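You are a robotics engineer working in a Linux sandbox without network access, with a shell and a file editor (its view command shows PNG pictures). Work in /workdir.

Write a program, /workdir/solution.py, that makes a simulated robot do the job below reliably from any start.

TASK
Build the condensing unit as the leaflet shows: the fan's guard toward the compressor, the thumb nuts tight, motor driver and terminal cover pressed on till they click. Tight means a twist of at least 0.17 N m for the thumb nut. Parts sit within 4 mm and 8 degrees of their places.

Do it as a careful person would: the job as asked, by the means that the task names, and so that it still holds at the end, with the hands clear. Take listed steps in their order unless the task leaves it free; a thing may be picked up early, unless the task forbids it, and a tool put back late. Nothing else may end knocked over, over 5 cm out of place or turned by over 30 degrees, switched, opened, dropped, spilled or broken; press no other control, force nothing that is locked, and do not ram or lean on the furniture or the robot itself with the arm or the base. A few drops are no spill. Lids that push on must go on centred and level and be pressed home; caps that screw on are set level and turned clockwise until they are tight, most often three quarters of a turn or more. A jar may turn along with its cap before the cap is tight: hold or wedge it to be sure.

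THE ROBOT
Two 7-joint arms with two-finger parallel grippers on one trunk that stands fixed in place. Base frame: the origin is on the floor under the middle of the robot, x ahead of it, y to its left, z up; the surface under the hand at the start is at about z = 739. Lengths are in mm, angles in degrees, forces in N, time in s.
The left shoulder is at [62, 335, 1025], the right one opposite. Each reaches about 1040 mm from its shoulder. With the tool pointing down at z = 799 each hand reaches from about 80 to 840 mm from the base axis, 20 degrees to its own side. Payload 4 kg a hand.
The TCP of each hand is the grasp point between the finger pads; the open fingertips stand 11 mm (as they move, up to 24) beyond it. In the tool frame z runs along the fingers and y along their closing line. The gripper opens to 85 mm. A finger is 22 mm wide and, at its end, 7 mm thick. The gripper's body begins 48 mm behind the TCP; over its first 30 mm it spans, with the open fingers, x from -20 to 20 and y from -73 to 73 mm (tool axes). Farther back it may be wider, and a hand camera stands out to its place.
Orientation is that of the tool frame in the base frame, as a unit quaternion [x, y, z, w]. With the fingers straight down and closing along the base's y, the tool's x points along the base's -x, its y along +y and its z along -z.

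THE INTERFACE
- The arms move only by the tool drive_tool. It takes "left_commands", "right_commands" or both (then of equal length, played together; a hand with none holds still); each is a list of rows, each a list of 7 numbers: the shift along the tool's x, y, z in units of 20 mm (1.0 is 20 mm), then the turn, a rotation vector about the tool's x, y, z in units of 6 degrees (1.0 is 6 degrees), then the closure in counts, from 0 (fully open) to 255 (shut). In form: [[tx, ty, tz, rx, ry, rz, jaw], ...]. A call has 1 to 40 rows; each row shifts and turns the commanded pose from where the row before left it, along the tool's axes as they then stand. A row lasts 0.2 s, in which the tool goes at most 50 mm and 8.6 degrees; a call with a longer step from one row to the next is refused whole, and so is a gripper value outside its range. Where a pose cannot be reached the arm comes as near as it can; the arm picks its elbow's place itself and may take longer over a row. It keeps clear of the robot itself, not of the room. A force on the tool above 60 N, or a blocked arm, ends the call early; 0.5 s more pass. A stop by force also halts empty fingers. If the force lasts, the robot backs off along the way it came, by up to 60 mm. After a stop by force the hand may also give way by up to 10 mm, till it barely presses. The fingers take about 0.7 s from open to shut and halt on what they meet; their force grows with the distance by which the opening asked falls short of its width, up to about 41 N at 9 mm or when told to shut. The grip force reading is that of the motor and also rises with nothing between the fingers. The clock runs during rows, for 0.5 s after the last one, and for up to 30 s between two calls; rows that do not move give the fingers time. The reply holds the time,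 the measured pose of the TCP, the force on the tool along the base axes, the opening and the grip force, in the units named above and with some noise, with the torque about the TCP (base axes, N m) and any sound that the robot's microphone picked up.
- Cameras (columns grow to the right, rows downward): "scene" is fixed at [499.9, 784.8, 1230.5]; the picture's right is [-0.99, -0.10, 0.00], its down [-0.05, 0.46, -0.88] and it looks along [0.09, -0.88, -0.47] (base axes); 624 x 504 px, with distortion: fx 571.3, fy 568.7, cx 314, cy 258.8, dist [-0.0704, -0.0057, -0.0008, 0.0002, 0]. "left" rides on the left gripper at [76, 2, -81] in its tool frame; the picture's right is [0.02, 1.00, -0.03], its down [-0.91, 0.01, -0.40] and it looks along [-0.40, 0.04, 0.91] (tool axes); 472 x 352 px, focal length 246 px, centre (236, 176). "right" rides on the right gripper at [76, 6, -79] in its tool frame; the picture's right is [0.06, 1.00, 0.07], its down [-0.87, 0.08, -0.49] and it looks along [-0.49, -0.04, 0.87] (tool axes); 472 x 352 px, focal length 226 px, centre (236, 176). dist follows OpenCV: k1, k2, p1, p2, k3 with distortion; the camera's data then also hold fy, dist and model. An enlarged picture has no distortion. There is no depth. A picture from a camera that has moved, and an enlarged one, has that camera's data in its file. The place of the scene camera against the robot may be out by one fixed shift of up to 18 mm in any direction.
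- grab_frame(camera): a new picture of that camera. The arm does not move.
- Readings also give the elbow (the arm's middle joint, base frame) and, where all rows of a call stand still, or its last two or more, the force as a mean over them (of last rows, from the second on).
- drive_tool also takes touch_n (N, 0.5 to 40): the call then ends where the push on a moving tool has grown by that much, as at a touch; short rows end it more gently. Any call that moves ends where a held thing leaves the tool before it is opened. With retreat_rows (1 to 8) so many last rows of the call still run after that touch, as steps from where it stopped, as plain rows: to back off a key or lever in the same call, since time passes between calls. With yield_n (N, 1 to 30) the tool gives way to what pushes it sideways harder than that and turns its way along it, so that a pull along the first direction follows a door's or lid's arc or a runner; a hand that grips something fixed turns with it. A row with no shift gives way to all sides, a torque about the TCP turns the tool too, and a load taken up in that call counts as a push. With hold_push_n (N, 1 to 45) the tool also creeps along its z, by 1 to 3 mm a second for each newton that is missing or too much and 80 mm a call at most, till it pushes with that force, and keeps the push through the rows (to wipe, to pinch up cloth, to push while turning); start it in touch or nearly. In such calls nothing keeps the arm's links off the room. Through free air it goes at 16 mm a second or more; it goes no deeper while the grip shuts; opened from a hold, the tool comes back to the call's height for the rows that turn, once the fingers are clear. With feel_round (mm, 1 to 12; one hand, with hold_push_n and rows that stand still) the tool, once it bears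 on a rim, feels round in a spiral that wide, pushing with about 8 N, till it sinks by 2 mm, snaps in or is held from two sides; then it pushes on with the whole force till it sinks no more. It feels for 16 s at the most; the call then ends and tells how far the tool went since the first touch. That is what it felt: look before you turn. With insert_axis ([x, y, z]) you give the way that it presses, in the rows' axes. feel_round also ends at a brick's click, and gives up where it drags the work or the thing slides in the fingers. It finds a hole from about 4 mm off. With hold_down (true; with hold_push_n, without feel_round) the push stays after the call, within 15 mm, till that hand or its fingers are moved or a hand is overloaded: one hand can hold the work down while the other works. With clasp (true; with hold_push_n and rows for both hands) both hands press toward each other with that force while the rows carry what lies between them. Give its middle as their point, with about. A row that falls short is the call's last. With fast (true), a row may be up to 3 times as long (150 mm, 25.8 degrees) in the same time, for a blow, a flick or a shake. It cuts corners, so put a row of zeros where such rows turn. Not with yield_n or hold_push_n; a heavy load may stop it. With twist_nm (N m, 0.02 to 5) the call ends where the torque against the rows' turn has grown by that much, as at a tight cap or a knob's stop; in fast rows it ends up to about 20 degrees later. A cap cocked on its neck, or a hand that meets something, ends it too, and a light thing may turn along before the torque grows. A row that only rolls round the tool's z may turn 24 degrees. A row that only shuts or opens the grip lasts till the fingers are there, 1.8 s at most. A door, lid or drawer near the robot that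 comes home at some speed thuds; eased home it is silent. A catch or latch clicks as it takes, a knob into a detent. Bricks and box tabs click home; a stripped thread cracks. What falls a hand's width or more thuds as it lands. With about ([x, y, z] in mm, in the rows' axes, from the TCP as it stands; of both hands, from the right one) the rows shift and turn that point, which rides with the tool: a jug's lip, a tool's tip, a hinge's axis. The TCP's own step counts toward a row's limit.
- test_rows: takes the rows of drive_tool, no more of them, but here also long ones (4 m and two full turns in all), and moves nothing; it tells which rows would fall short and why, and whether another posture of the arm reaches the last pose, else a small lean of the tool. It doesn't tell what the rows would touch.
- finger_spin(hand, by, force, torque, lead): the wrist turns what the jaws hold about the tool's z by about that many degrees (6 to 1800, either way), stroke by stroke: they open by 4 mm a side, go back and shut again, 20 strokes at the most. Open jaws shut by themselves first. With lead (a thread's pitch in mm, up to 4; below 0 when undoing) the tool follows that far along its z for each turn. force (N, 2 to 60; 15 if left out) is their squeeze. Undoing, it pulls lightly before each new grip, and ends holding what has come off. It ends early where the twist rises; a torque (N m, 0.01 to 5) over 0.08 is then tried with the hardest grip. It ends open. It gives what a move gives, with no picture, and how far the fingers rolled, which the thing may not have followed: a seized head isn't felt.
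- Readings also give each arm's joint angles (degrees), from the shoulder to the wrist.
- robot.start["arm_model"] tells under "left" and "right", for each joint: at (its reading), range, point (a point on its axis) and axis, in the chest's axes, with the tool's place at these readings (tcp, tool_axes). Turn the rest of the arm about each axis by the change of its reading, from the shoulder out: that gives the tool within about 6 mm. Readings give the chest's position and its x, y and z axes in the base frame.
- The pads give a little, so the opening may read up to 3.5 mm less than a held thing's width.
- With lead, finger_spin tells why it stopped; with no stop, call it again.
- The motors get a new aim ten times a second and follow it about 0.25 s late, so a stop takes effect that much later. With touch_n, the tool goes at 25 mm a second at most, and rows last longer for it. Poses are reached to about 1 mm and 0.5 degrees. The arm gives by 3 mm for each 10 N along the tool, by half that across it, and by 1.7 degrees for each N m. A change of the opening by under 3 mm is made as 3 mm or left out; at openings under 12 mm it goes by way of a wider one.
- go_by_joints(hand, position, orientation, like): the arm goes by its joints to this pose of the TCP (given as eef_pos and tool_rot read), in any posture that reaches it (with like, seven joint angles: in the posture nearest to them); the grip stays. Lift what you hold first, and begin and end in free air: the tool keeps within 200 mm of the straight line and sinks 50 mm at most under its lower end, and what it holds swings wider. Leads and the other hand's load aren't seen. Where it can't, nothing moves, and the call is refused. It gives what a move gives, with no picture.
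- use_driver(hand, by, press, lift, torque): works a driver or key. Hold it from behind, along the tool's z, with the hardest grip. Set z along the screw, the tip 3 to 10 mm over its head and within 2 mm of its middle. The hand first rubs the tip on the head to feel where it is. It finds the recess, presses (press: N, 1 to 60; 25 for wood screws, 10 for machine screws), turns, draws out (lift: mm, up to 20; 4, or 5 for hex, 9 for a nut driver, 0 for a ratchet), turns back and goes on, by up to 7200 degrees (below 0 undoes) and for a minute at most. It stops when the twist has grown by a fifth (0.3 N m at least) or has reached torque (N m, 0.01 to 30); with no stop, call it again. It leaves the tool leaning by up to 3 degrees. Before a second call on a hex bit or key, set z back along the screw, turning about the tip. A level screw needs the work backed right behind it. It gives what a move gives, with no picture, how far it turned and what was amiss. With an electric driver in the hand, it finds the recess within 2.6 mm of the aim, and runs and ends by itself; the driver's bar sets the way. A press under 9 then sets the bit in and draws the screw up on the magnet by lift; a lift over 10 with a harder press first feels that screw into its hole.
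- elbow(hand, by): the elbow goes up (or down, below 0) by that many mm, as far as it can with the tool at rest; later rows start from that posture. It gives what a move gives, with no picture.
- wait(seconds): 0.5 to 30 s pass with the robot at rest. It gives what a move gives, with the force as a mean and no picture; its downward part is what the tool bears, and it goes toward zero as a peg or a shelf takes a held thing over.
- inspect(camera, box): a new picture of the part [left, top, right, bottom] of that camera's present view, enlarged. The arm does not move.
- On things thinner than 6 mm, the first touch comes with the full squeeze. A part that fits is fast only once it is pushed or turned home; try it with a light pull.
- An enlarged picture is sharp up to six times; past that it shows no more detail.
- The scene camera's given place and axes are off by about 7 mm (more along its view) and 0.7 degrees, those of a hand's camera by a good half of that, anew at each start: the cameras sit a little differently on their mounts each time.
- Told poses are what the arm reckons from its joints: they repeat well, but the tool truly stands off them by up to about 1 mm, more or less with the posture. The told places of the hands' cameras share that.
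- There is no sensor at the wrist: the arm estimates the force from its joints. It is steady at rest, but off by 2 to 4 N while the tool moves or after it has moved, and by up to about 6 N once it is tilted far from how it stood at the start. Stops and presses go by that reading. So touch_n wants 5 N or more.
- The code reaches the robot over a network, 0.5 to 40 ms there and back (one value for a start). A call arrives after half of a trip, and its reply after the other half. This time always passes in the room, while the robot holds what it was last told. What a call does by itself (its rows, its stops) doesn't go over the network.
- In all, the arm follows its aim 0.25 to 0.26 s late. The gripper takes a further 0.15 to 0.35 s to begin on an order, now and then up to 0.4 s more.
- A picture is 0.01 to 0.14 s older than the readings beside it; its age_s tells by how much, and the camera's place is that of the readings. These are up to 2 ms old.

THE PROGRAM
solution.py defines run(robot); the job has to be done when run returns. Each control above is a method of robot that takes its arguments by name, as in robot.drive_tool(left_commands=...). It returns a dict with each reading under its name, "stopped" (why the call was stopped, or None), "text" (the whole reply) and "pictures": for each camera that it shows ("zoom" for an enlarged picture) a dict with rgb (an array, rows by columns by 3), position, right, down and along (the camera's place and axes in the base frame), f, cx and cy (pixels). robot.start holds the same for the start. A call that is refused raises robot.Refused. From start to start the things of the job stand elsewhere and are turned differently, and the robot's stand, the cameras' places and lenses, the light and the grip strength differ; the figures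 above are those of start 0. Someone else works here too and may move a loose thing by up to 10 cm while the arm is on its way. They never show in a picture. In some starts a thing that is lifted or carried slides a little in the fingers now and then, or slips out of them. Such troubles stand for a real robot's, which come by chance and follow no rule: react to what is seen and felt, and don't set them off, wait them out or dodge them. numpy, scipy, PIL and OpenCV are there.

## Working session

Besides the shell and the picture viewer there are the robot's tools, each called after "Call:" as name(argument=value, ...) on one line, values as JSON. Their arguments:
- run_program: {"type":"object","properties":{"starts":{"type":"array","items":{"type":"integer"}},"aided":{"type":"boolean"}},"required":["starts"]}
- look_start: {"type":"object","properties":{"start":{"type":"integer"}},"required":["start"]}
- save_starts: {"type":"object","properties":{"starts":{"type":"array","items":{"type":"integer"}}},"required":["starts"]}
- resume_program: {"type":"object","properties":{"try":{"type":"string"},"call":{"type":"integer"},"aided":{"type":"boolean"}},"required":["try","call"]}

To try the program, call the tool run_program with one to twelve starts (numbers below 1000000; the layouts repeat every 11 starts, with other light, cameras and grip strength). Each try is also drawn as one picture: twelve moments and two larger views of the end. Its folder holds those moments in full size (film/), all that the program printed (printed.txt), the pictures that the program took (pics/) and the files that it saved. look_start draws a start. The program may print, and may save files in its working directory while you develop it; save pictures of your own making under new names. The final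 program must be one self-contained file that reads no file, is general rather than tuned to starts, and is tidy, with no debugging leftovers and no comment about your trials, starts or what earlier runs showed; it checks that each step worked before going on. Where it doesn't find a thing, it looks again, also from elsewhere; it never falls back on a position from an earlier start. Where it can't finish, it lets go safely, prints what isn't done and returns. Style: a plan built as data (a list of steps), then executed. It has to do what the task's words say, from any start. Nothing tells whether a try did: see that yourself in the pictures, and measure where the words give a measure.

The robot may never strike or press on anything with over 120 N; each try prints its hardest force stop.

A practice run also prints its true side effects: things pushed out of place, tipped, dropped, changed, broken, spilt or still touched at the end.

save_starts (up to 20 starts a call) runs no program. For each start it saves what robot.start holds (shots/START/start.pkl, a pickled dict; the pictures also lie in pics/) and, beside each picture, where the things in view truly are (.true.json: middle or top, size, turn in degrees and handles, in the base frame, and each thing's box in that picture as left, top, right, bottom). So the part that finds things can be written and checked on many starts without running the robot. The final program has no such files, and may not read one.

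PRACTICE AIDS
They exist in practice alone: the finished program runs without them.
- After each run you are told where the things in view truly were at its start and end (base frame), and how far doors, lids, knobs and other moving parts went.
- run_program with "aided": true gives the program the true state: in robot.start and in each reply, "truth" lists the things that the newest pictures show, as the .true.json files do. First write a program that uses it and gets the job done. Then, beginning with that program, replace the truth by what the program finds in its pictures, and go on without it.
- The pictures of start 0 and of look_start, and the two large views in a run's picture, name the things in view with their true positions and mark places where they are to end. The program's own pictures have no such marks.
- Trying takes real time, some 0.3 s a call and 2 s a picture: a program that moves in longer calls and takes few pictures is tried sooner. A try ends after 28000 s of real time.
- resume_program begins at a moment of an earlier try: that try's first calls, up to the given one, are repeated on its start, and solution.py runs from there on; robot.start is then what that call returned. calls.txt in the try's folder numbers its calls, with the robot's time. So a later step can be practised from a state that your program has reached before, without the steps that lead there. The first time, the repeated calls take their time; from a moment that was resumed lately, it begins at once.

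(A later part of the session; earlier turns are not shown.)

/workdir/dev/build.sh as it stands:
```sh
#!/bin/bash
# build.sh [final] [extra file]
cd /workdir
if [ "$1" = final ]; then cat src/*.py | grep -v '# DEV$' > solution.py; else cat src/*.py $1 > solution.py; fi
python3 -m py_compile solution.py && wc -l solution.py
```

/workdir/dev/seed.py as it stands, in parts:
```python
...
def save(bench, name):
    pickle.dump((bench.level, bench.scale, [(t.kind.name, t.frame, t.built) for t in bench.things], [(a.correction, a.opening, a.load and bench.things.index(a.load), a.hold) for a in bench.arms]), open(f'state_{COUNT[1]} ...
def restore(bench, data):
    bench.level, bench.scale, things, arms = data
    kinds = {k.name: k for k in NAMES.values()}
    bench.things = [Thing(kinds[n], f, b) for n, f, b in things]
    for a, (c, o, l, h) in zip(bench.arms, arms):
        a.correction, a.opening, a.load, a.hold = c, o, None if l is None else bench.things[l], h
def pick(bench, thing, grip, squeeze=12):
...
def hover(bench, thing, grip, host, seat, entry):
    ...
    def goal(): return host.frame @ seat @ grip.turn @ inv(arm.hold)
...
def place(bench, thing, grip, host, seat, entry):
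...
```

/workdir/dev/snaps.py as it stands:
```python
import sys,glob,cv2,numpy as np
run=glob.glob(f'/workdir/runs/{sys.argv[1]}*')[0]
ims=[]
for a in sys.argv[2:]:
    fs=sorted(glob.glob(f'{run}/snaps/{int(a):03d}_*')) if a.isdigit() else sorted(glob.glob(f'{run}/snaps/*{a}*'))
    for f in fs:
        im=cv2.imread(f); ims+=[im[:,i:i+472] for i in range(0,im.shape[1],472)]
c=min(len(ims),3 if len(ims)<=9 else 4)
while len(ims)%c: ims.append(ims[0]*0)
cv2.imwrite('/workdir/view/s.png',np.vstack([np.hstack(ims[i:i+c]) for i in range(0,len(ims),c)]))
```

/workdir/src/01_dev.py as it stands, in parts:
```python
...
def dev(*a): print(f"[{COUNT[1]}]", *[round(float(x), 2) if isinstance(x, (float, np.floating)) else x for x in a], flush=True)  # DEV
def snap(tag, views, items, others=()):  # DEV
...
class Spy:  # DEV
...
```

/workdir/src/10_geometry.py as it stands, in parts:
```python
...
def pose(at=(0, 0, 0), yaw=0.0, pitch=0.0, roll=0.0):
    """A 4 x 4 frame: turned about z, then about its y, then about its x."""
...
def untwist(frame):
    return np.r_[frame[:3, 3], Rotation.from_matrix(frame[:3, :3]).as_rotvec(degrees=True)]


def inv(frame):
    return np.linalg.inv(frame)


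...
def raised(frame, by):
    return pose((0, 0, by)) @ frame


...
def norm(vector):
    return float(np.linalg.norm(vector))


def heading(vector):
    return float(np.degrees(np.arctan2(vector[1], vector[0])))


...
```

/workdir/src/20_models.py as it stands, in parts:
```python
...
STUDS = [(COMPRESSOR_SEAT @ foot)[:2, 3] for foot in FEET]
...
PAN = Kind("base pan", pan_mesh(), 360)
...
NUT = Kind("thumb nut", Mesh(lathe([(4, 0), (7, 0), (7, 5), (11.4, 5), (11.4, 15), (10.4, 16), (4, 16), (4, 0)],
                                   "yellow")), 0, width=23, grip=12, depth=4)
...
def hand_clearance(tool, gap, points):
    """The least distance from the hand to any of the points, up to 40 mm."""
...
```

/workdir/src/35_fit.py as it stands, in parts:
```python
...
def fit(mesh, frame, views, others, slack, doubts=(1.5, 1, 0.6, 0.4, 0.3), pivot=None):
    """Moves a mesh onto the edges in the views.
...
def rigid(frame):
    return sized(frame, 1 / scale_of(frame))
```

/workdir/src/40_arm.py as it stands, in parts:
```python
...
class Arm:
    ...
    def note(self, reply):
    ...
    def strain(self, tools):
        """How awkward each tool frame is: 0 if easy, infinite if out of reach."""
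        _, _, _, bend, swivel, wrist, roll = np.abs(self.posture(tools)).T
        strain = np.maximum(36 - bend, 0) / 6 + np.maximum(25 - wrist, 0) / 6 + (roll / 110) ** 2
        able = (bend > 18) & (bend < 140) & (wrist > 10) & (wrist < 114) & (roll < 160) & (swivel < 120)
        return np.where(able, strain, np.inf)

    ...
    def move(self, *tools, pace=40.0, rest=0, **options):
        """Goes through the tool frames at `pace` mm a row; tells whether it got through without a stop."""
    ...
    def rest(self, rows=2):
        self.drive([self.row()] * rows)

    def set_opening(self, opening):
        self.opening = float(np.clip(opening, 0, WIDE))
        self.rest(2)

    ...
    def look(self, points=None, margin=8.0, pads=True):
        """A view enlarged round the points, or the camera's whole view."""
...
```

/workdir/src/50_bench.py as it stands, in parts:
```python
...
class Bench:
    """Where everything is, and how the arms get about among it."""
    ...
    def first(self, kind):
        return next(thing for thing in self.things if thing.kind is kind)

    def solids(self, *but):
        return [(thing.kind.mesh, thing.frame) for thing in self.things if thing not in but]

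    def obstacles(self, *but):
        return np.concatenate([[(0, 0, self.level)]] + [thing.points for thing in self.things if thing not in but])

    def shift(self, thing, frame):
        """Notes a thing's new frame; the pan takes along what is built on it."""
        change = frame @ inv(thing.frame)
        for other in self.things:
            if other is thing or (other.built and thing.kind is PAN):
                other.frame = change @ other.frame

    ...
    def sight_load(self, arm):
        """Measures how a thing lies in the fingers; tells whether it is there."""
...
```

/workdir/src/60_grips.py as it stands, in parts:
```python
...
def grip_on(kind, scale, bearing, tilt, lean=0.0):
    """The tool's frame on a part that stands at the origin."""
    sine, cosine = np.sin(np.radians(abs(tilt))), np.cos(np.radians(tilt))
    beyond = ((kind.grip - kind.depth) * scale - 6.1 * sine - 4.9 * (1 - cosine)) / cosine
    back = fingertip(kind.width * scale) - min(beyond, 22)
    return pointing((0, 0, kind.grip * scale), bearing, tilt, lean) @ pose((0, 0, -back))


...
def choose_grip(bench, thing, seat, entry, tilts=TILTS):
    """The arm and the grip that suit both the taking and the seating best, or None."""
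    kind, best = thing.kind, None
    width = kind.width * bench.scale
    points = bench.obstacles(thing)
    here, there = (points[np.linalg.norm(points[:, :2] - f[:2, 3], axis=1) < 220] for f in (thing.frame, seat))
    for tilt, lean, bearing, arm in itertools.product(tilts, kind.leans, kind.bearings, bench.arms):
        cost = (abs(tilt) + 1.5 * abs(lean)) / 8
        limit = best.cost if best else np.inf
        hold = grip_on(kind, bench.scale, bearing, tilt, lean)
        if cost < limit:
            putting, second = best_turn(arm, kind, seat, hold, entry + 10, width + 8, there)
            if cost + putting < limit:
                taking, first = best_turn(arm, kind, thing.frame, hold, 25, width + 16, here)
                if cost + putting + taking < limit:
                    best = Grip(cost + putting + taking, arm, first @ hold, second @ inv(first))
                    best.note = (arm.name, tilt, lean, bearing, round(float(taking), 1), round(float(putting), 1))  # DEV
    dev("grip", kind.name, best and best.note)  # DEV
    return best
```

View /workdir/view/s.png

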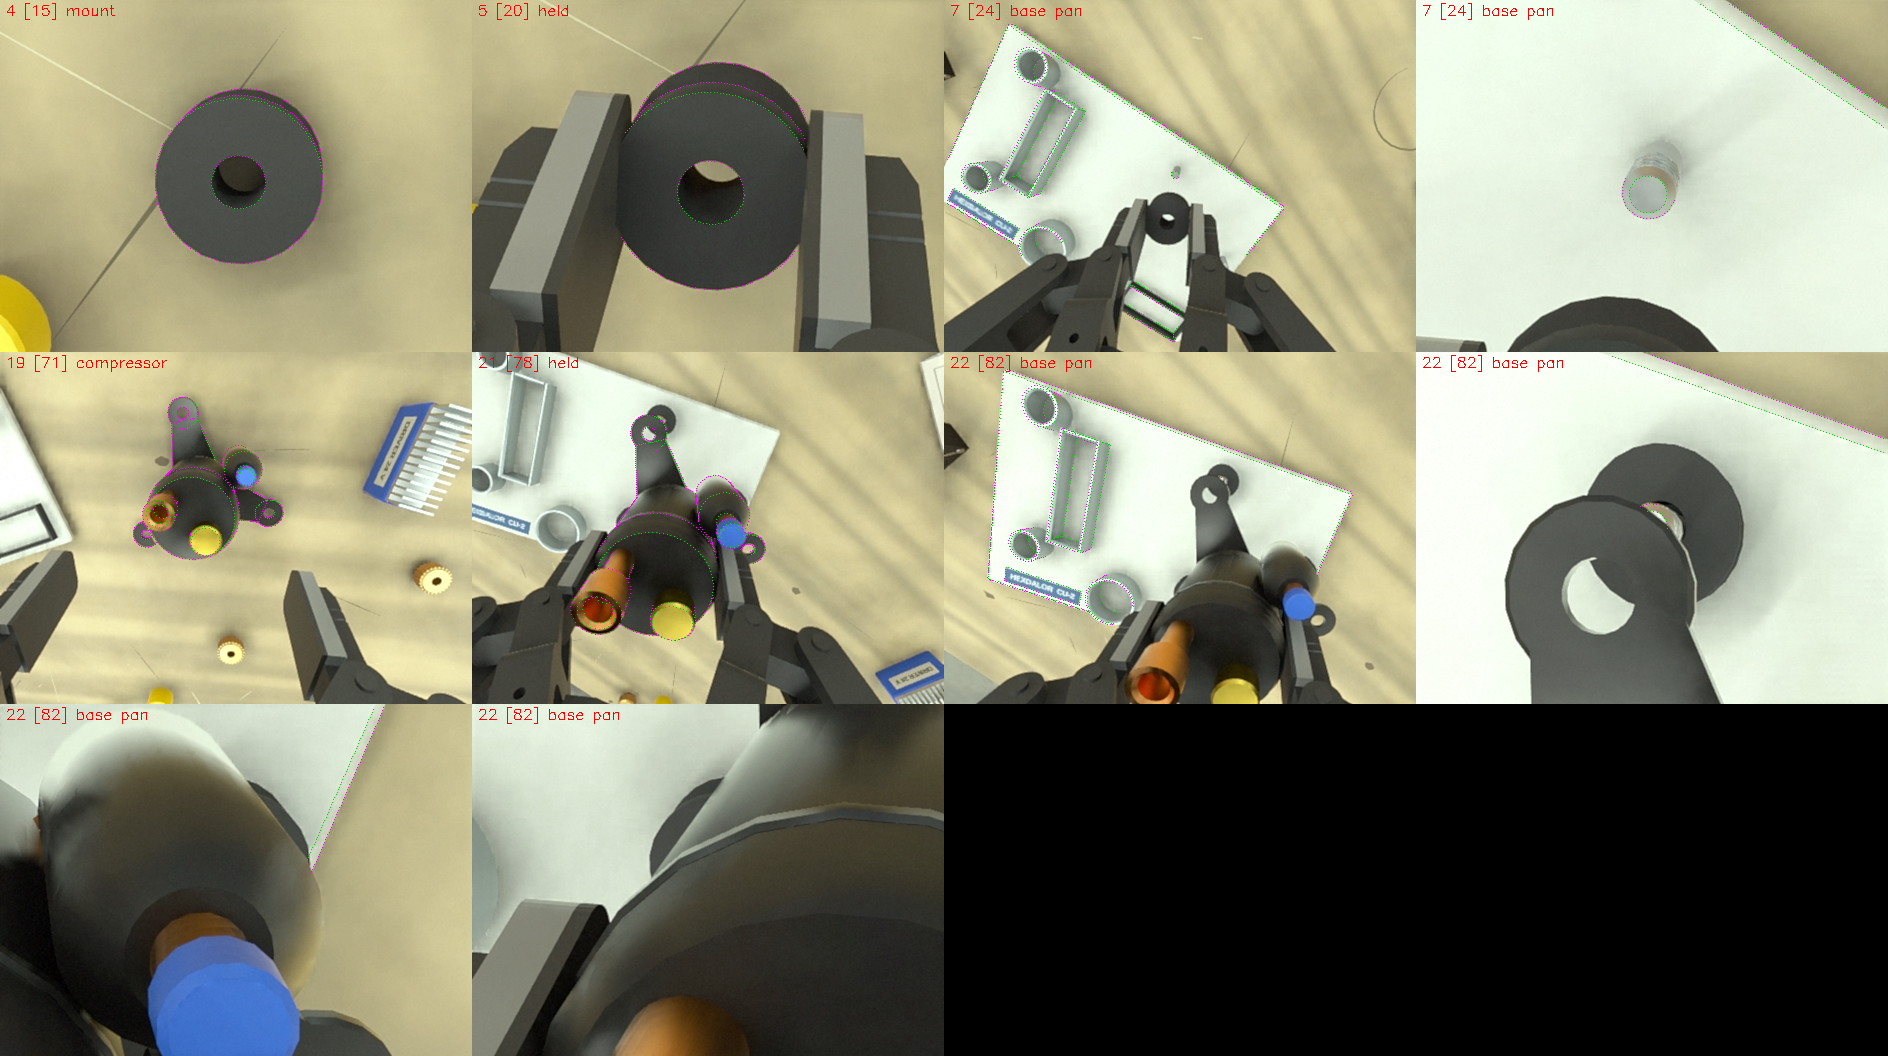

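```bash
cd /workdir && python3 - <<'EOF'
p='/workdir/src/60_grips.py'; s=open(p).read()
s=s.replace('''    points = bench.obstacles(thing)
    here, there = (points[np.linalg.norm(points[:, :2] - f[:2, 3], axis=1) < 220] for f in (thing.frame, seat))
''','''    here, there = (bench.around(frame[:3, 3], thing) for frame in (thing.frame, seat))
''')
open(p,'w').write(s)
p='/workdir/src/50_bench.py'; s=open(p).read()
s=s.replace('''    def shift(self''','''    def around(self, place, *but):
        """The obstacles that rise above a place, as far round it as the hand extends."""
        points = self.obstacles(*but)
        return points[(np.linalg.norm(points[:, :2] - place[:2], axis=1) < 220) & (points[:, 2] > place[2] + 1.5)]

    def shift(self''')
open(p,'w').write(s)
EOF
cat > dev/st.py <<'EOF'
import sys,glob,base64
f=glob.glob(f'/workdir/runs/{sys.argv[1]}*/state_{sys.argv[2]}_*.pkl')[0]
open('/workdir/dev/state.py','w').write(f"import base64\nSTATE = pickle.loads(base64.b64decode({base64.b64encode(open(f,'rb').read())!r}))\nCOUNT[1] = {sys.argv[2]}\n")
EOF
python3 dev/st.py 011 89
cat > dev/x2.py <<'EOF'
def run(robot):
    robot = Spy(robot)
    bench = Bench(robot); restore(bench, STATE)
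    pan = bench.first(PAN)
    m = bench.first(NUT); seat = pose((*STUDS[2], 32))
    pts = bench.around((pan.frame @ seat)[:3, 3], m)
    for b in range(-180, 180, 10):
        tool = rigid(pan.frame @ seat) @ grip_on(NUT, bench.scale, b + 240, 0)
        print(b, round(hand_clearance(tool, 30, pts), 1), bench.arms[1].strain(tool).round(1), end='; ')
    g = choose_grip(bench, m, pan.frame @ seat, 11, (0,))
    pick(bench, m, g); goal = hover(bench, m, g, pan, seat, 11); arm = g.arm
    save(bench, 'hover')
    ok = arm.move(raised(goal, 2), touch_n=6, pace=2)
    dev('  down', ok, arm.tool[:3, 3] - goal[:3, 3], arm.force, heading(arm.tool[:, 0]) - heading(pan.frame[:, 0]) - 240)
    bench.sight_load(arm)
    save(bench, 'set')
    arm.load = None
    for k in range(4):
        r = arm.note(robot.finger_spin(hand=arm.name, by=40, lead=1.25))
        dev(arm.tool[:3, 3] - goal[:3, 3], heading(arm.tool[:, 0]), arm.gap, [l for l in r['text'].split('\n') if not l.startswith(('left', 'right', 'chest'))])
        v = arm.look(m.corners, 6); m.frame = fit(NUT.mesh, m.frame, [v], bench.solids(m), (.5, .5, 2, 1, 1, 0, 0)); snap('spun', [v], [(NUT.mesh, m.frame)])
        dev('   nut', untwist(inv(rigid(pan.frame @ seat)) @ rigid(m.frame))[:3], [(t['centre'], t['yaw'], t['tilt']) for t in robot.truth if t['name'] == 'thumb nut' and t['centre'][2] > 760])
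EOF
dev/build.sh "dev/seed.py dev/state.py dev/x2.py"
```

```text
965 solution.py
```

Call:
resume_program(try="011_start0", call=89, aided=true)

```text
start 0: the program ran to its end; ended at 248 s after 28 calls; force stops 0; side effects: the hand isn't clear of cu nut0; picture: runs/012_start0/film.png
truly, at the start (base frame, mm): compressor mount middle [553.0, -300.0, 746.0], turned -79.0 degrees; compressor mount middle [604.0, -345.0, 746.0], turned -85.0 degrees; compressor mount middle [514.0, -421.0, 746.0], turned -91.0 degrees; small compressor middle [696.0, -388.0, 792.0], turned -118.0 degrees; guarded fan middle [699.0, 115.0, 782.0], turned -120.0 degrees; finned condenser middle [689.0, 255.0, 806.0], turned 88.0 degrees; small receiver middle [751.0, 195.0, 806.0], turned -68.0 degrees; discharge pipe middle [691.0, 315.0, 764.0], turned 178.0 degrees; liquid pipe middle [636.0, 195.0, 765.0], turned 178.0 degrees; thumb nut middle [481.0, -259.0, 746.0], turned -94.0 degrees; thumb nut middle [607.0, -547.0, 746.0], turned -70.0 degrees; thumb nut middle [555.0, -381.0, 746.0], turned -90.0 degrees; terminal cover middle [498.0, -304.0, 747.0], turned -121.0 degrees; motor driver middle [707.0, -522.0, 762.0], turned -25.0 degrees; base pan middle [742.0, -101.0, 759.0], turned -80.0 degrees; leaflet middle [931.0, -515.0, 863.0], turned -123.0 degrees
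truly, at the end (base frame, mm): compressor mount middle [818.0, -133.0, 758.0], turned -95.0 degrees; compressor mount middle [717.0, -150.0, 758.0], turned -64.0 degrees; small compressor middle [775.0, -185.0, 819.0], turned -80.0 degrees; guarded fan middle [699.0, 115.0, 782.0], turned -120.0 degrees; finned condenser middle [689.0, 255.0, 806.0], turned 88.0 degrees; small receiver middle [751.0, 195.0, 806.0], turned -68.0 degrees; discharge pipe middle [691.0, 315.0, 764.0], turned 178.0 degrees; liquid pipe middle [636.0, 195.0, 765.0], turned 178.0 degrees; thumb nut middle [717.0, -150.0, 784.0], turned 46.0 degrees; thumb nut middle [607.0, -547.0, 746.0], turned -70.0 degrees; thumb nut middle [555.0, -381.0, 746.0], turned -90.0 degrees; terminal cover middle [498.0, -304.0, 747.0], turned -121.0 degrees; motor driver middle [707.0, -522.0, 762.0], turned -25.0 degrees; base pan middle [743.0, -101.0, 759.0], turned -80.0 degrees; parts board middle [689.0, 251.0, 746.0], turned -92.0 degrees; leaflet middle [931.0, -515.0, 863.0], turned -123.0 degrees
-180 0.6 [0.1]; -170 0.6 [0.1]; -160 0.6 [0.]; -150 0.6 [0.]; -140 0.6 [0.]; -130 0.0 [0.]; -120 0.0 [0.1]; -110 0.0 [0.1]; -100 0.0 [0.2]; -90 0.0 [0.3]; -80 0.0 [0.4]; -70 0.0 [0.5]; -60 0.0 [0.6]; -50 0.0 [0.7]; -40 0.4 [0.9]; -30 6.0 [1.1]; -20 10.0 [1.3]; -10 6.7 [1.5]; 0 6.6 [1.7]; 10 6.6 [2.]; 20 6.7 [inf]; 30 6.4 [inf]; 40 0.8 [inf]; 50 0.0 [inf]; 60 0.0 [2.]; 70 0.0 [1.7]; 80 0.0 [1.5]; 90 0.0 [1.3]; 100 0.0 [1.1]; 110 0.0 [0.9]; 120 0.0 [0.7]; 130 0.0 [0.6]; 140 0.4 [0.5]; 150 6.0 [0.3]; 160 8.0 [0.2]; 170 0.7 [0.2]; [91] grip thumb nut ('right', 0, 0, 0, 0.2, 4.0)
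[93] sight thumb nut [ 481.36 -259.23  739.  ] -93.99 moved [0.2  0.37 0.01] support 0.85
[95] at grip True [-0.12  0.28  0.32 -0.22  0.07 -0.06] [ 0.3  1.1 -1.1]
[96] gripped 23.6 21.63 40.8 [ 0.33  0.59  0.22 -0.22  0.07 -0.06] [ 0.   0.8 -1.1]
[97] lifted 23.6 [ 0.6 -0.5 -2.6]
[98] in hand thumb nut [ 0.55  0.66 -0.43 -0.21 -0.53 -0.01] support 0.87
[101] in hand thumb nut [ 0.02 -0.07 -0.23 -0.44  0.09  0.01] support 0.85
[103]   close [ 0.12 -0.08  0.  ] 0.93
[103] sight base pan [ 741.54 -100.67  739.  ] -79.49 moved [-0.16 -0.41  0.02] support 0.83
[105]   miss [-0.35 -0.38 -0.23]
[106]   miss [ 0.65 -0.2   0.67]
[107]   miss [-0.39 -0.24 -0.53]
[108]   down False [-0.3   0.01  7.77] [1.4 0.1 0.1] -15.07
[109] in hand thumb nut [ 0.21  0.21 -0.09 -0.29 -0.42  0.13] support 0.89
[110] [-1.4   6.21 11.87] 101.29 34.8 ['t: 193.8', 'fingers rolled: 27.0', 'strokes: 4', 'stopped: it turns too hard, or the strokes slip, at about 1.13 N m']
[111]    nut [-0.71  0.4   7.62] [([717.0, -150.0, 784.0], 56.0, 0)]
[112] [-2.3  11.01 14.97] 93.39 79.6 ['t: 242.4', 'fingers rolled: 12.0', 'strokes: 4', 'stopped: it turns too hard, or the strokes slip, at about 1.06 N m']
[113]    nut [-0.55  0.72  7.12] [([717.0, -150.0, 784.0], 53.0, 0)]
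[114] [-1.1   9.81 18.77] 93.37 0.0 ['t: 245.4', 'fingers rolled: 0.0', 'strokes: 0', 'stopped: the jaws are shut, and hold nothing']
[115]    nut [-0.54  1.22  6.64] [([717.0, -150.0, 784.0], 46.0, 0)]
[116] [-1.4  10.51 18.77] 93.37 0.0 ['t: 247.5', 'fingers rolled: 0.0', 'strokes: 0', 'stopped: the jaws are shut, and hold nothing']
[117]    nut [-0.46  1.17  7.85] [([717.0, -150.0, 784.0], 46.0, 0)]
```

```bash
cd /workdir/runs/012_start0 && tail -12 log.txt | cut -c1-330; ls film; python3 /workdir/dev/snaps.py 012 5 6 8
```

```text
106 drive_tool {'right_commands': 2} 162.5 [717.5, -150.6, 812.6] [0.6, 0.2, -0.8] [-0.17, 0.05, -0.18] 23.6 41.0 [4.3, 69.5, -40.5, 39.7, 38.0, 79.6, 116.3] []
107 drive_tool {'right_commands': 2} 163.4 [716.7, -150.6, 809.9] [0.5, 0.2, -0.8] [0.16, 0.23, -0.15] 23.6 41.1 [4.5, 69.9, -40.5, 39.0, 37.9, 80.2, 116.6] []
108 drive_tool {'right_commands': 6, 'touch_n': 6} 165.3 [716.7, -150.3, 804.2] [1.4, 0.1, 0.1] [-0.06, 0.17, 0.05] 23.2 41.1 [4.6, 70.3, -40.2, 39.1, 37.9, 79.7, 116.4] ["stopped in row 6 (right hand): the force on the tool changed by as much as was asked; the commanded pose now lies on the row's line, as far along as the tool 
109 inspect {'camera': 'right', 'box': [176, 184, 267, 252]} 
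110 finger_spin {'hand': 'right', 'by': 40, 'lead': 1.25} 193.8 [715.6, -144.1, 808.3] [-2.0, 2.0, 0.5] [-0.16, 0.0, -0.01] 34.8 0.1 [8.6, 68.2, -30.4, 39.5, 31.4, 78.4, 72.9] ['fingers rolled: 27.0', 'strokes: 4', 'stopped: it turns too hard, or the strokes slip, at about 1.13 N m']
111 inspect {'camera': 'right', 'box': [173, 183, 273, 257]} 
112 finger_spin {'hand': 'right', 'by': 40, 'lead': 1.25} 242.4 [714.7, -139.3, 811.4] [-2.6, 3.2, -1.4] [-0.22, 0.07, 0.03] 79.6 0.0 [10.6, 67.4, -26.6, 39.4, 29.2, 78.2, 65.0] ['fingers rolled: 12.0', 'strokes: 4', 'stopped: it turns too hard, or the strokes slip, at about 1.06 N m']
113 inspect {'camera': 'right', 'box': [180, 186, 273, 255]} 
114 finger_spin {'hand': 'right', 'by': 40, 'lead': 1.25} 245.4 [715.9, -140.5, 815.2] [1.5, 0.2, -1.5] [-0.16, 0.17, -0.09] 0.0 26.1 [10.7, 67.0, -26.4, 39.7, 29.4, 78.0, 64.8] ['fingers rolled: 0.0', 'strokes: 0', 'stopped: the jaws are shut, and hold nothing']
115 inspect {'camera': 'right', 'box': [180, 180, 271, 248]} 
116 finger_spin {'hand': 'right', 'by': 40, 'lead': 1.25} 247.5 [715.6, -139.8, 815.2] [1.6, 0.1, -0.9] [-0.1, 0.21, -0.13] 0.0 25.6 [10.8, 67.0, -26.4, 39.7, 29.4, 78.0, 64.7] ['fingers rolled: 0.0', 'strokes: 0', 'stopped: the jaws are shut, and hold nothing']
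117 inspect {'camera': 'right', 'box': [182, 181, 272, 248]} 
00_0s.png
01_16s.png
02_35s.png
03_47s.png
04_59s.png
05_73s.png
06_93s.png
07_104s.png
08_119s.png
09_138s.png
10_194s.png
11_248s.png
```

View /workdir/view/s.png

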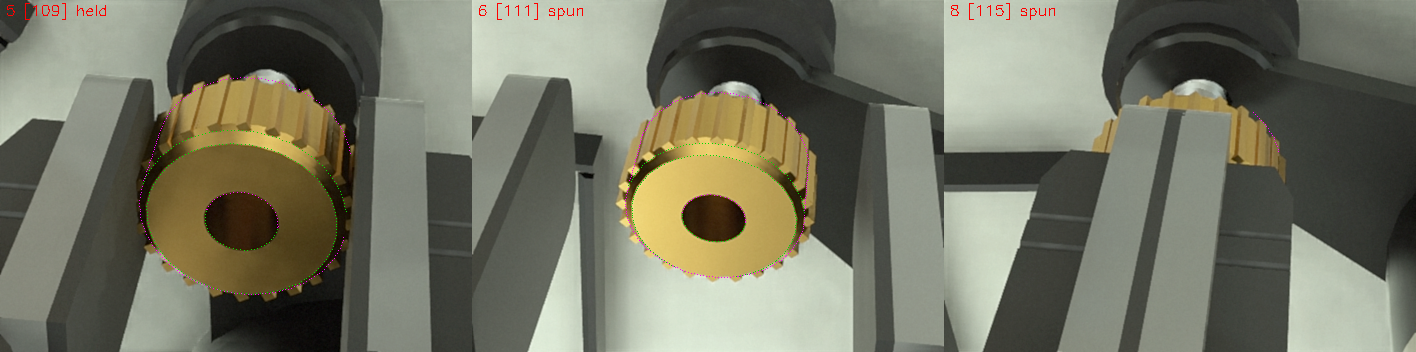

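View /workdir/runs/012_start0/film.png

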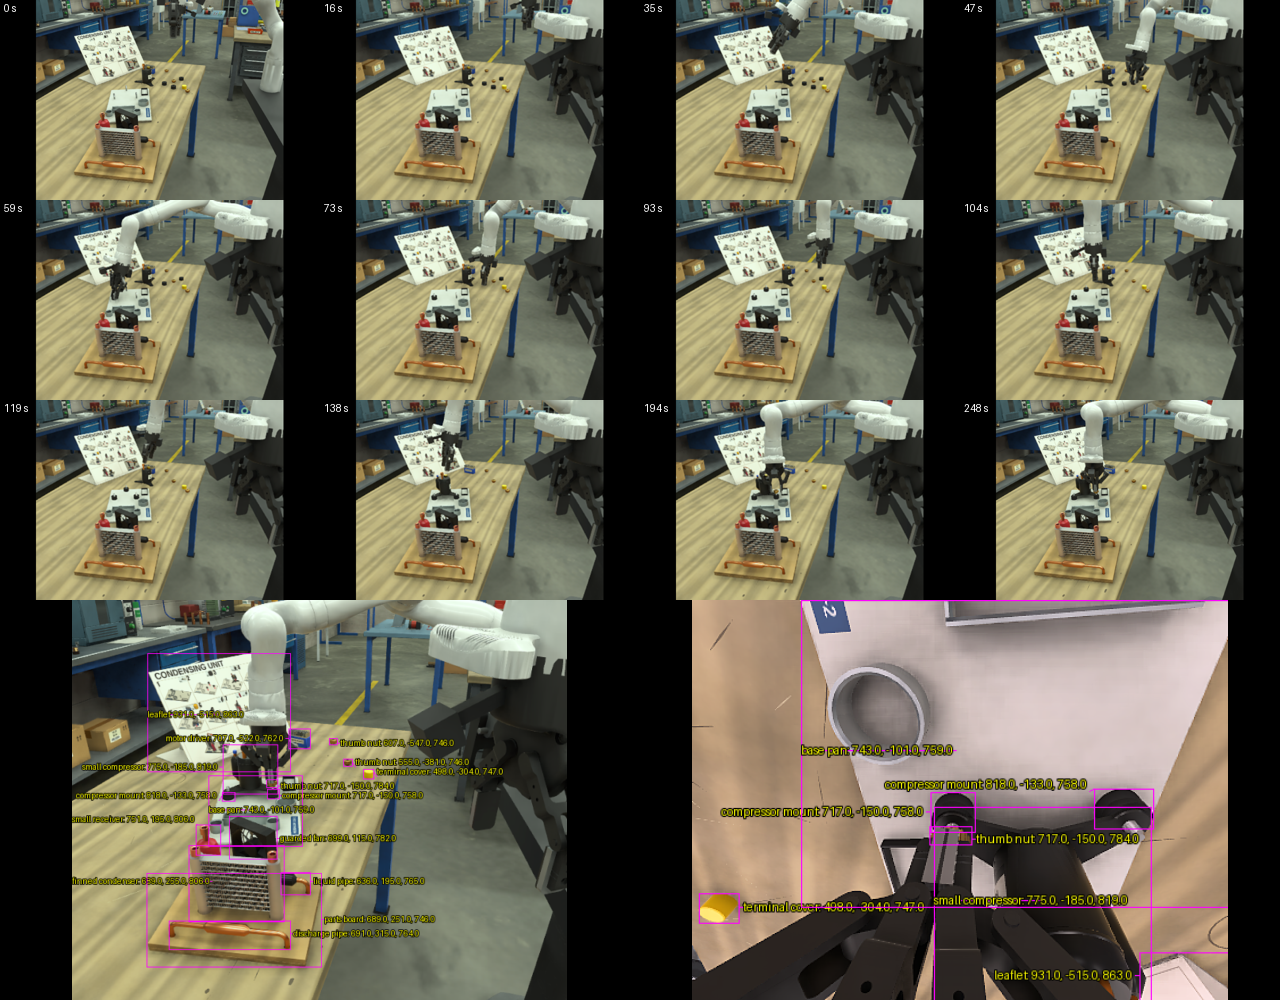

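```bash
cd /workdir && grep '^108' runs/012_start0/log.txt | cut -c170-; python3 dev/st.py 012 109
cat > dev/x2.py <<'EOF'
def run(robot):
    robot = Spy(robot)
    bench = Bench(robot); restore(bench, STATE)
    pan = bench.first(PAN); arm = bench.arms[1]
    m = arm.load; seat = pose((*STUDS[2], 32)); arm.load = None
    def tool(b): return pose(m.at, heading(pan.frame[:, 0]) + 240 + b) @ raised(grip_on(NUT, bench.scale, 0, 0), 2)
    def look():
        v = arm.look(m.corners, 6); m.frame = fit(NUT.mesh, m.frame, [v], bench.solids(m), (.0, .0, 2, 0, 0, 0, 0)); snap('spun', [v], [(NUT.mesh, m.frame)])
        dev('   nut', untwist(inv(rigid(pan.frame @ seat)) @ rigid(m.frame))[2], [(t['centre'], t['yaw'], t['tilt']) for t in robot.truth if t['name'] == 'thumb nut' and t['centre'][2] > 760])
    m.frame = raised(pan.frame @ seat, 7.7)
    for k in range(16):
        arm.set_opening(31); arm.move(tool(28), rest=1); look()
        arm.set_opening(21.5); t0 = arm.torque[2]
        ok = arm.move(raised(tool(-28), -.3), twist_nm=0.3)
        dev(k, ok, arm.reply['t'], heading(arm.tool[:, 0]), arm.force, t0, arm.torque[2], arm.gap, arm.reply['right_finger_force'])
        save(bench, 'stroke')
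        if not ok: break
EOF
dev/build.sh "dev/seed.py dev/state.py dev/x2.py"
```

```text
 ["stopped in row 6 (right hand): the force on the tool changed by as much as was asked; the commanded pose now lies on the row's line, as far along as the tool got"]
960 solution.py
```

Call:
resume_program(try="012_start0", call=109, aided=true)

```text
start 0: the program ran to its end; ended at 173 s after 7 calls; force stops 0; side effects: cu nut0 is still touched; picture: runs/013_start0/film.png
truly, at the start (base frame, mm): compressor mount middle [553.0, -300.0, 746.0], turned -79.0 degrees; compressor mount middle [604.0, -345.0, 746.0], turned -85.0 degrees; compressor mount middle [514.0, -421.0, 746.0], turned -91.0 degrees; small compressor middle [696.0, -388.0, 792.0], turned -118.0 degrees; guarded fan middle [699.0, 115.0, 782.0], turned -120.0 degrees; finned condenser middle [689.0, 255.0, 806.0], turned 88.0 degrees; small receiver middle [751.0, 195.0, 806.0], turned -68.0 degrees; discharge pipe middle [691.0, 315.0, 764.0], turned 178.0 degrees; liquid pipe middle [636.0, 195.0, 765.0], turned 178.0 degrees; thumb nut middle [481.0, -259.0, 746.0], turned -94.0 degrees; thumb nut middle [607.0, -547.0, 746.0], turned -70.0 degrees; thumb nut middle [555.0, -381.0, 746.0], turned -90.0 degrees; terminal cover middle [498.0, -304.0, 747.0], turned -121.0 degrees; motor driver middle [707.0, -522.0, 762.0], turned -25.0 degrees; base pan middle [742.0, -101.0, 759.0], turned -80.0 degrees; leaflet middle [931.0, -515.0, 863.0], turned -123.0 degrees
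truly, at the end (base frame, mm): compressor mount middle [817.0, -132.0, 758.0], turned -95.0 degrees; compressor mount middle [783.0, -227.0, 758.0], turned -65.0 degrees; compressor mount middle [717.0, -150.0, 758.0], turned -64.0 degrees; small compressor middle [774.0, -184.0, 819.0], turned -80.0 degrees; guarded fan middle [699.0, 115.0, 782.0], turned -120.0 degrees; finned condenser middle [689.0, 255.0, 806.0], turned 88.0 degrees; small receiver middle [751.0, 195.0, 806.0], turned -68.0 degrees; discharge pipe middle [691.0, 315.0, 764.0], turned 178.0 degrees; liquid pipe middle [636.0, 195.0, 765.0], turned 178.0 degrees; thumb nut middle [717.0, -150.0, 784.0], turned 42.0 degrees; thumb nut middle [607.0, -547.0, 746.0], turned -70.0 degrees; thumb nut middle [555.0, -381.0, 746.0], turned -90.0 degrees; terminal cover middle [498.0, -304.0, 747.0], turned -121.0 degrees; motor driver middle [707.0, -522.0, 762.0], turned -25.0 degrees; base pan middle [742.0, -101.0, 759.0], turned -80.0 degrees; parts board middle [689.0, 251.0, 746.0], turned -92.0 degrees
[114]    nut 6.92 [([717.0, -150.0, 784.0], 87.0, 0)]
[116] 0 False 172.6 132.61 [0.4 0.7 0.2] -0.12 -0.16 30.8 1.2
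```

```bash
cd /workdir && tail -6 runs/013_start0/log.txt; tail -3 runs/013_start0/calls.txt | cut -c1-600
```

```text
111 grab_frame {'camera': 'right'} ['taken']
112 drive_tool {'right_commands': 2} 166.8 [716.7, -150.3, 804.0] [1.1, -0.1, -0.3] [0.04, 0.21, -0.01] 31.2 0.1 [4.6, 70.3, -40.3, 39.1, 38.0, 79.7, 116.9] []
113 drive_tool {'right_commands': 7} 168.7 [716.4, -149.4, 806.5] [0.6, 0.8, 0.5] [-0.24, 0.27, -0.27] 31.2 0.0 [3.2, 70.5, -45.2, 41.1, 43.1, 79.4, 156.6] []
114 inspect {'camera': 'right', 'box': [174, 181, 268, 251]} 
115 drive_tool {'right_commands': 2} 170.1 [717.4, -150.2, 806.8] [0.6, -0.3, 0.3] [0.01, 0.28, -0.12] 23.2 18.7 [3.3, 70.6, -45.2, 40.7, 43.1, 79.6, 156.8] []
116 drive_tool {'right_commands': 7, 'twist_nm': 0.3} 172.6 [716.0, -149.6, 806.6] [0.4, 0.7, 0.2] [-0.15, -0.09, -0.16] 30.8 1.2 [4.6, 68.7, -38.0, 41.8, 36.1, 77.2, 103.2] ['stopped in row 7 (right hand): the held thing left the tool; the commanded pose is now the measured one']
114 168.8 s inspect
115 170.1 s drive_tool
116 172.6 s drive_tool
```

```bash
cd /workdir && python3 - <<'EOF'
p='dev/x2.py'; s=open(p).read()
s=s.replace('''        if not ok: break
''','''        if not ok:
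            dev(arm.reply['stopped'])
            if 'left the' not in arm.reply['stopped']: break
            snap('stop', [arm.look()], [])
            for j in range(2): arm.rest(); dev(arm.gap, arm.reply['right_finger_force'])
''')
open(p,'w').write(s)
EOF
dev/build.sh "dev/seed.py dev/state.py dev/x2.py"
```

```text
964 solution.py
```

Call:
resume_program(try="012_start0", call=109, aided=true)

```text
start 0: the program ran to its end; ended at 182 s after 15 calls; force stops 0; side effects: cu nut0 is still touched; picture: runs/014_start0/film.png
truly, at the start (base frame, mm): compressor mount middle [553.0, -300.0, 746.0], turned -79.0 degrees; compressor mount middle [604.0, -345.0, 746.0], turned -85.0 degrees; compressor mount middle [514.0, -421.0, 746.0], turned -91.0 degrees; small compressor middle [696.0, -388.0, 792.0], turned -118.0 degrees; guarded fan middle [699.0, 115.0, 782.0], turned -120.0 degrees; finned condenser middle [689.0, 255.0, 806.0], turned 88.0 degrees; small receiver middle [751.0, 195.0, 806.0], turned -68.0 degrees; discharge pipe middle [691.0, 315.0, 764.0], turned 178.0 degrees; liquid pipe middle [636.0, 195.0, 765.0], turned 178.0 degrees; thumb nut middle [481.0, -259.0, 746.0], turned -94.0 degrees; thumb nut middle [607.0, -547.0, 746.0], turned -70.0 degrees; thumb nut middle [555.0, -381.0, 746.0], turned -90.0 degrees; terminal cover middle [498.0, -304.0, 747.0], turned -121.0 degrees; motor driver middle [707.0, -522.0, 762.0], turned -25.0 degrees; base pan middle [742.0, -101.0, 759.0], turned -80.0 degrees; leaflet middle [931.0, -515.0, 863.0], turned -123.0 degrees
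truly, at the end (base frame, mm): compressor mount middle [817.0, -132.0, 758.0], turned -95.0 degrees; compressor mount middle [783.0, -227.0, 758.0], turned -65.0 degrees; compressor mount middle [717.0, -150.0, 758.0], turned -64.0 degrees; small compressor middle [774.0, -184.0, 819.0], turned -80.0 degrees; guarded fan middle [699.0, 115.0, 782.0], turned -120.0 degrees; finned condenser middle [689.0, 255.0, 806.0], turned 88.0 degrees; small receiver middle [751.0, 195.0, 806.0], turned -68.0 degrees; discharge pipe middle [691.0, 315.0, 764.0], turned 178.0 degrees; liquid pipe middle [636.0, 195.0, 765.0], turned 178.0 degrees; thumb nut middle [717.0, -150.0, 783.0], turned -3.0 degrees; thumb nut middle [607.0, -547.0, 746.0], turned -70.0 degrees; thumb nut middle [555.0, -381.0, 746.0], turned -90.0 degrees; terminal cover middle [498.0, -304.0, 747.0], turned -121.0 degrees; motor driver middle [707.0, -522.0, 762.0], turned -25.0 degrees; base pan middle [742.0, -101.0, 759.0], turned -80.0 degrees; parts board middle [689.0, 251.0, 746.0], turned -92.0 degrees
[114]    nut 6.98 [([717.0, -150.0, 784.0], 87.0, 0)]
[116] 0 False 172.3 132.46 [-0.2  0.8 -0.1] -0.11 -0.22 31.6 0.1
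[116] stopped in row 7 (right hand): the held thing left the tool; the commanded pose is now the measured one
[118] 22.0 0.2
[119] 22.0 0.9
[122]    nut 6.59 [([717.0, -150.0, 784.0], 42.0, 0)]
[124] 1 False 182.1 132.46 [ 0.2 -0.7 -1.3] -0.22 -0.02 31.6 0.0
[124] stopped in row 7 (right hand): the torque grew by the amount asked; the commanded pose is now the measured one
```

```bash
cd /workdir && tail -13 runs/014_start0/log.txt | cut -c1-250; python3 dev/snaps.py 014 1 2 3
```

```text
112 drive_tool {'right_commands': 2} 166.8 [716.8, -150.3, 804.1] [1.1, -0.1, -0.3] [0.04, 0.21, -0.01] 31.2 0.0 [4.6, 70.3, -40.3, 39.1, 38.0, 79.7, 116.9] []
113 drive_tool {'right_commands': 7} 168.7 [716.4, -149.4, 806.6] [0.6, 0.8, 0.5] [-0.24, 0.27, -0.27] 31.2 0.0 [3.2, 70.5, -45.2, 41.1, 43.1, 79.4, 156.6] []
114 inspect {'camera': 'right', 'box': [174, 181, 268, 251]} 
115 drive_tool {'right_commands': 2} 169.9 [717.4, -150.2, 806.8] [0.7, -0.3, 0.2] [-0.01, 0.27, -0.11] 23.2 18.4 [3.3, 70.6, -45.2, 40.7, 43.0, 79.6, 156.8] []
116 drive_tool {'right_commands': 7, 'twist_nm': 0.3} 172.3 [715.8, -149.3, 806.5] [-0.2, 0.8, -0.1] [-0.13, -0.04, -0.22] 31.6 0.1 [4.6, 68.7, -38.0, 41.7, 36.1, 77.3, 103.1] ['stopped in row 7 (right hand): the held thing left the tool; the command
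117 inspect {'camera': 'right', 'box': [0, 0, 472, 352]} 
118 drive_tool {'right_commands': 2} 173.3 [715.8, -149.3, 806.5] [-0.2, 1.0, -0.2] [-0.12, -0.01, -0.22] 22.0 0.2 [4.6, 68.7, -38.0, 41.7, 36.1, 77.3, 103.1] []
119 drive_tool {'right_commands': 2} 174.2 [715.8, -149.3, 806.5] [-0.4, 1.0, -0.3] [-0.12, -0.02, -0.21] 22.0 0.9 [4.6, 68.7, -38.0, 41.7, 36.1, 77.3, 103.1] []
120 drive_tool {'right_commands': 2} 175.8 [715.9, -149.4, 806.5] [-0.2, 0.8, -0.1] [-0.14, -0.03, -0.22] 30.8 0.1 [4.6, 68.7, -38.0, 41.7, 36.1, 77.3, 103.1] []
121 drive_tool {'right_commands': 8} 177.9 [715.9, -150.4, 806.9] [-0.3, -0.8, -1.2] [0.14, -0.2, -0.19] 30.8 0.2 [3.0, 70.2, -45.1, 41.7, 42.9, 78.9, 156.8] []
122 inspect {'camera': 'right', 'box': [176, 181, 270, 250]} 
123 drive_tool {'right_commands': 2} 179.5 [715.9, -150.5, 807.0] [-0.3, -0.7, -1.0] [0.11, -0.21, -0.22] 23.2 18.1 [3.0, 70.2, -45.0, 41.7, 42.9, 78.9, 156.7] []
124 drive_tool {'right_commands': 7, 'twist_nm': 0.3} 182.1 [716.8, -150.2, 806.4] [0.2, -0.7, -1.3] [-0.01, 0.02, -0.02] 31.6 0.0 [4.8, 69.3, -38.2, 40.4, 36.1, 78.3, 103.5] ['stopped in row 7 (right hand): the torque grew by the amount asked; the c
```

View /workdir/view/s.png

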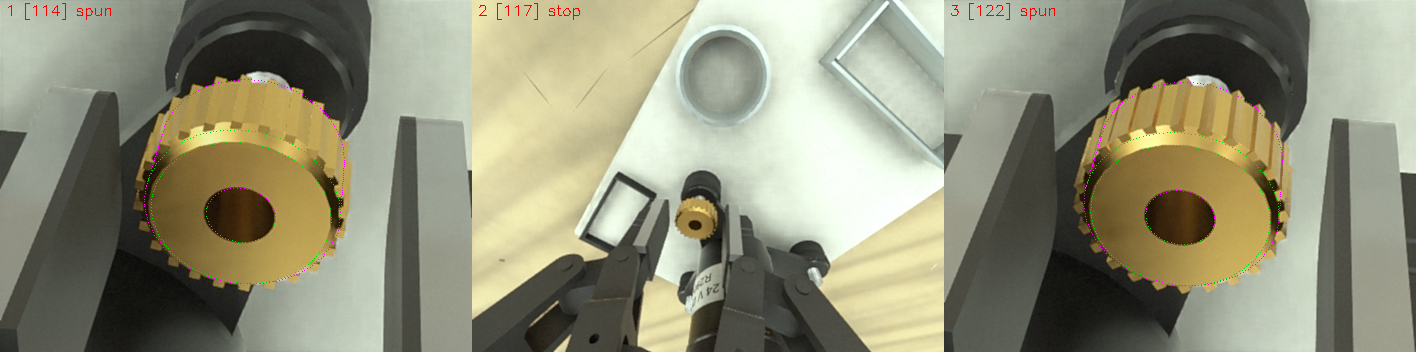

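```bash
cd /workdir && cat > dev/x2.py <<'EOF'
def run(robot):
    robot = Spy(robot)
    bench = Bench(robot); restore(bench, STATE)
    pan = bench.first(PAN); arm = bench.arms[1]
    m = arm.load; seat = pose((*STUDS[2], 32)); arm.load = None
    def tool(b): return pose(m.at, heading(pan.frame[:, 0]) + 240 + b) @ raised(grip_on(NUT, bench.scale, 0, 0), 2)
    def look(tag):
        v = arm.look(m.corners, 16); snap('spun', [v], [])
        dev(tag, arm.reply['stopped'], heading(arm.tool[:, 0]), arm.force, arm.torque, arm.gap, arm.reply['right_finger_force'], [(t['centre'][2], t['yaw']) for t in robot.truth if t['name'] == 'thumb nut' and t['centre'][2] > 760])
    m.frame = raised(pan.frame @ seat, 7.2)
    arm.set_opening(31); arm.move(tool(28), rest=1); look('open')
    arm.set_opening(21.5); look('shut')
    for b in (14, 0, -10, -20, -28):
        arm.move(tool(b)); look(b)
    arm.set_opening(31); arm.move(tool(28), rest=1); look('open')
    arm.set_opening(17); look('shut')
    arm.move(tool(-28)); look('17')
    arm.set_opening(31); arm.move(tool(28), rest=1); look('open')
    arm.set_opening(17); look('shut')
    arm.move(tool(-28), twist_nm=0.5); look('17 twist')
EOF
dev/build.sh "dev/seed.py dev/state.py dev/x2.py"
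```

```text
963 solution.py
```

Call:
resume_program(try="012_start0", call=109, aided=true)

```text
start 0: the program ran to its end; ended at 193 s after 31 calls; force stops 0; side effects: cu nut0 is still touched; picture: runs/015_start0/film.png
truly, at the start (base frame, mm): compressor mount middle [553.0, -300.0, 746.0], turned -79.0 degrees; compressor mount middle [604.0, -345.0, 746.0], turned -85.0 degrees; compressor mount middle [514.0, -421.0, 746.0], turned -91.0 degrees; small compressor middle [696.0, -388.0, 792.0], turned -118.0 degrees; guarded fan middle [699.0, 115.0, 782.0], turned -120.0 degrees; finned condenser middle [689.0, 255.0, 806.0], turned 88.0 degrees; small receiver middle [751.0, 195.0, 806.0], turned -68.0 degrees; discharge pipe middle [691.0, 315.0, 764.0], turned 178.0 degrees; liquid pipe middle [636.0, 195.0, 765.0], turned 178.0 degrees; thumb nut middle [481.0, -259.0, 746.0], turned -94.0 degrees; thumb nut middle [607.0, -547.0, 746.0], turned -70.0 degrees; thumb nut middle [555.0, -381.0, 746.0], turned -90.0 degrees; terminal cover middle [498.0, -304.0, 747.0], turned -121.0 degrees; motor driver middle [707.0, -522.0, 762.0], turned -25.0 degrees; base pan middle [742.0, -101.0, 759.0], turned -80.0 degrees; leaflet middle [931.0, -515.0, 863.0], turned -123.0 degrees
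truly, at the end (base frame, mm): compressor mount middle [817.0, -132.0, 758.0], turned -95.0 degrees; compressor mount middle [783.0, -227.0, 758.0], turned -65.0 degrees; compressor mount middle [717.0, -150.0, 758.0], turned -64.0 degrees; small compressor middle [774.0, -184.0, 819.0], turned -80.0 degrees; guarded fan middle [699.0, 115.0, 782.0], turned -120.0 degrees; finned condenser middle [689.0, 255.0, 806.0], turned 88.0 degrees; small receiver middle [751.0, 195.0, 806.0], turned -68.0 degrees; discharge pipe middle [691.0, 315.0, 764.0], turned 178.0 degrees; liquid pipe middle [636.0, 195.0, 765.0], turned 178.0 degrees; thumb nut middle [717.0, -150.0, 783.0], turned -59.0 degrees; thumb nut middle [607.0, -547.0, 746.0], turned -70.0 degrees; thumb nut middle [555.0, -381.0, 746.0], turned -90.0 degrees; terminal cover middle [498.0, -304.0, 747.0], turned -121.0 degrees; motor driver middle [707.0, -522.0, 762.0], turned -25.0 degrees; base pan middle [742.0, -101.0, 759.0], turned -80.0 degrees; parts board middle [689.0, 251.0, 746.0], turned -92.0 degrees
[114] open None -171.62 [0.6 1.  0. ] [-0.24  0.2  -0.28] 31.2 0.0 [(784.0, 87.0)]
[116] shut None -171.62 [1.  0.9 0.1] [-0.28  0.31 -0.24] 23.2 18.3 [(784.0, 87.0)]
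[118] 14 None 174.38 [ 0.4  1.7 -0.6] [-0.37  0.09 -0.18] 23.2 18.3 [(784.0, 73.0)]
[120] 0 None 160.55 [ 0.7 -0.7 -2.6] [-0.38  0.19 -0.1 ] 23.2 18.2 [(784.0, 60.0)]
[122] -10 None 150.68 [ 0.2 -0.9 -4.2] [-0.35 -0.01  0.  ] 23.2 18.3 [(784.0, 50.0)]
[124] -20 stopped in row 2 (right hand): the held thing left the tool; the commanded pose is now the measured one 140.23 [ 1.  -0.9 -0.5] [ 0.07  0.14 -0.21] 27.6 1.4 [(784.0, 50.0)]
[126] -28 None 132.46 [-0.7 -1.2  2.2] [-0.09  0.02 -0.18] 22.4 1.8 [(784.0, 46.0)]
[129] open None -171.74 [ 1.  -0.8 -1.2] [ 0.01  0.12 -0.23] 31.6 0.1 [(784.0, 46.0)]
[131] shut None -171.74 [ 0.9 -0.4 -1.1] [-0.01  0.08 -0.19] 22.8 20.6 [(784.0, 46.0)]
[133] 17 None 132.71 [ 0.3  0.3 -1.5] [ 0.05 -0.13 -0.06] 22.0 18.4 [(783.0, -3.0)]
[136] open None -171.4 [ 1.3  0.5 -1.1] [-0.2   0.15 -0.11] 31.2 0.1 [(783.0, -3.0)]
[138] shut None -171.4 [ 1.4  0.1 -0.9] [-0.12  0.21 -0.14] 23.2 24.1 [(783.0, -3.0)]
[140] 17 twist None 132.35 [ 0.7  0.2 -3. ] [ 0.    0.03 -0.15] 23.2 23.9 [(783.0, -59.0)]
```

```bash
cd /workdir && python3 dev/snaps.py 015 5 6 7 9 10 13
```

```text
(no output)
```

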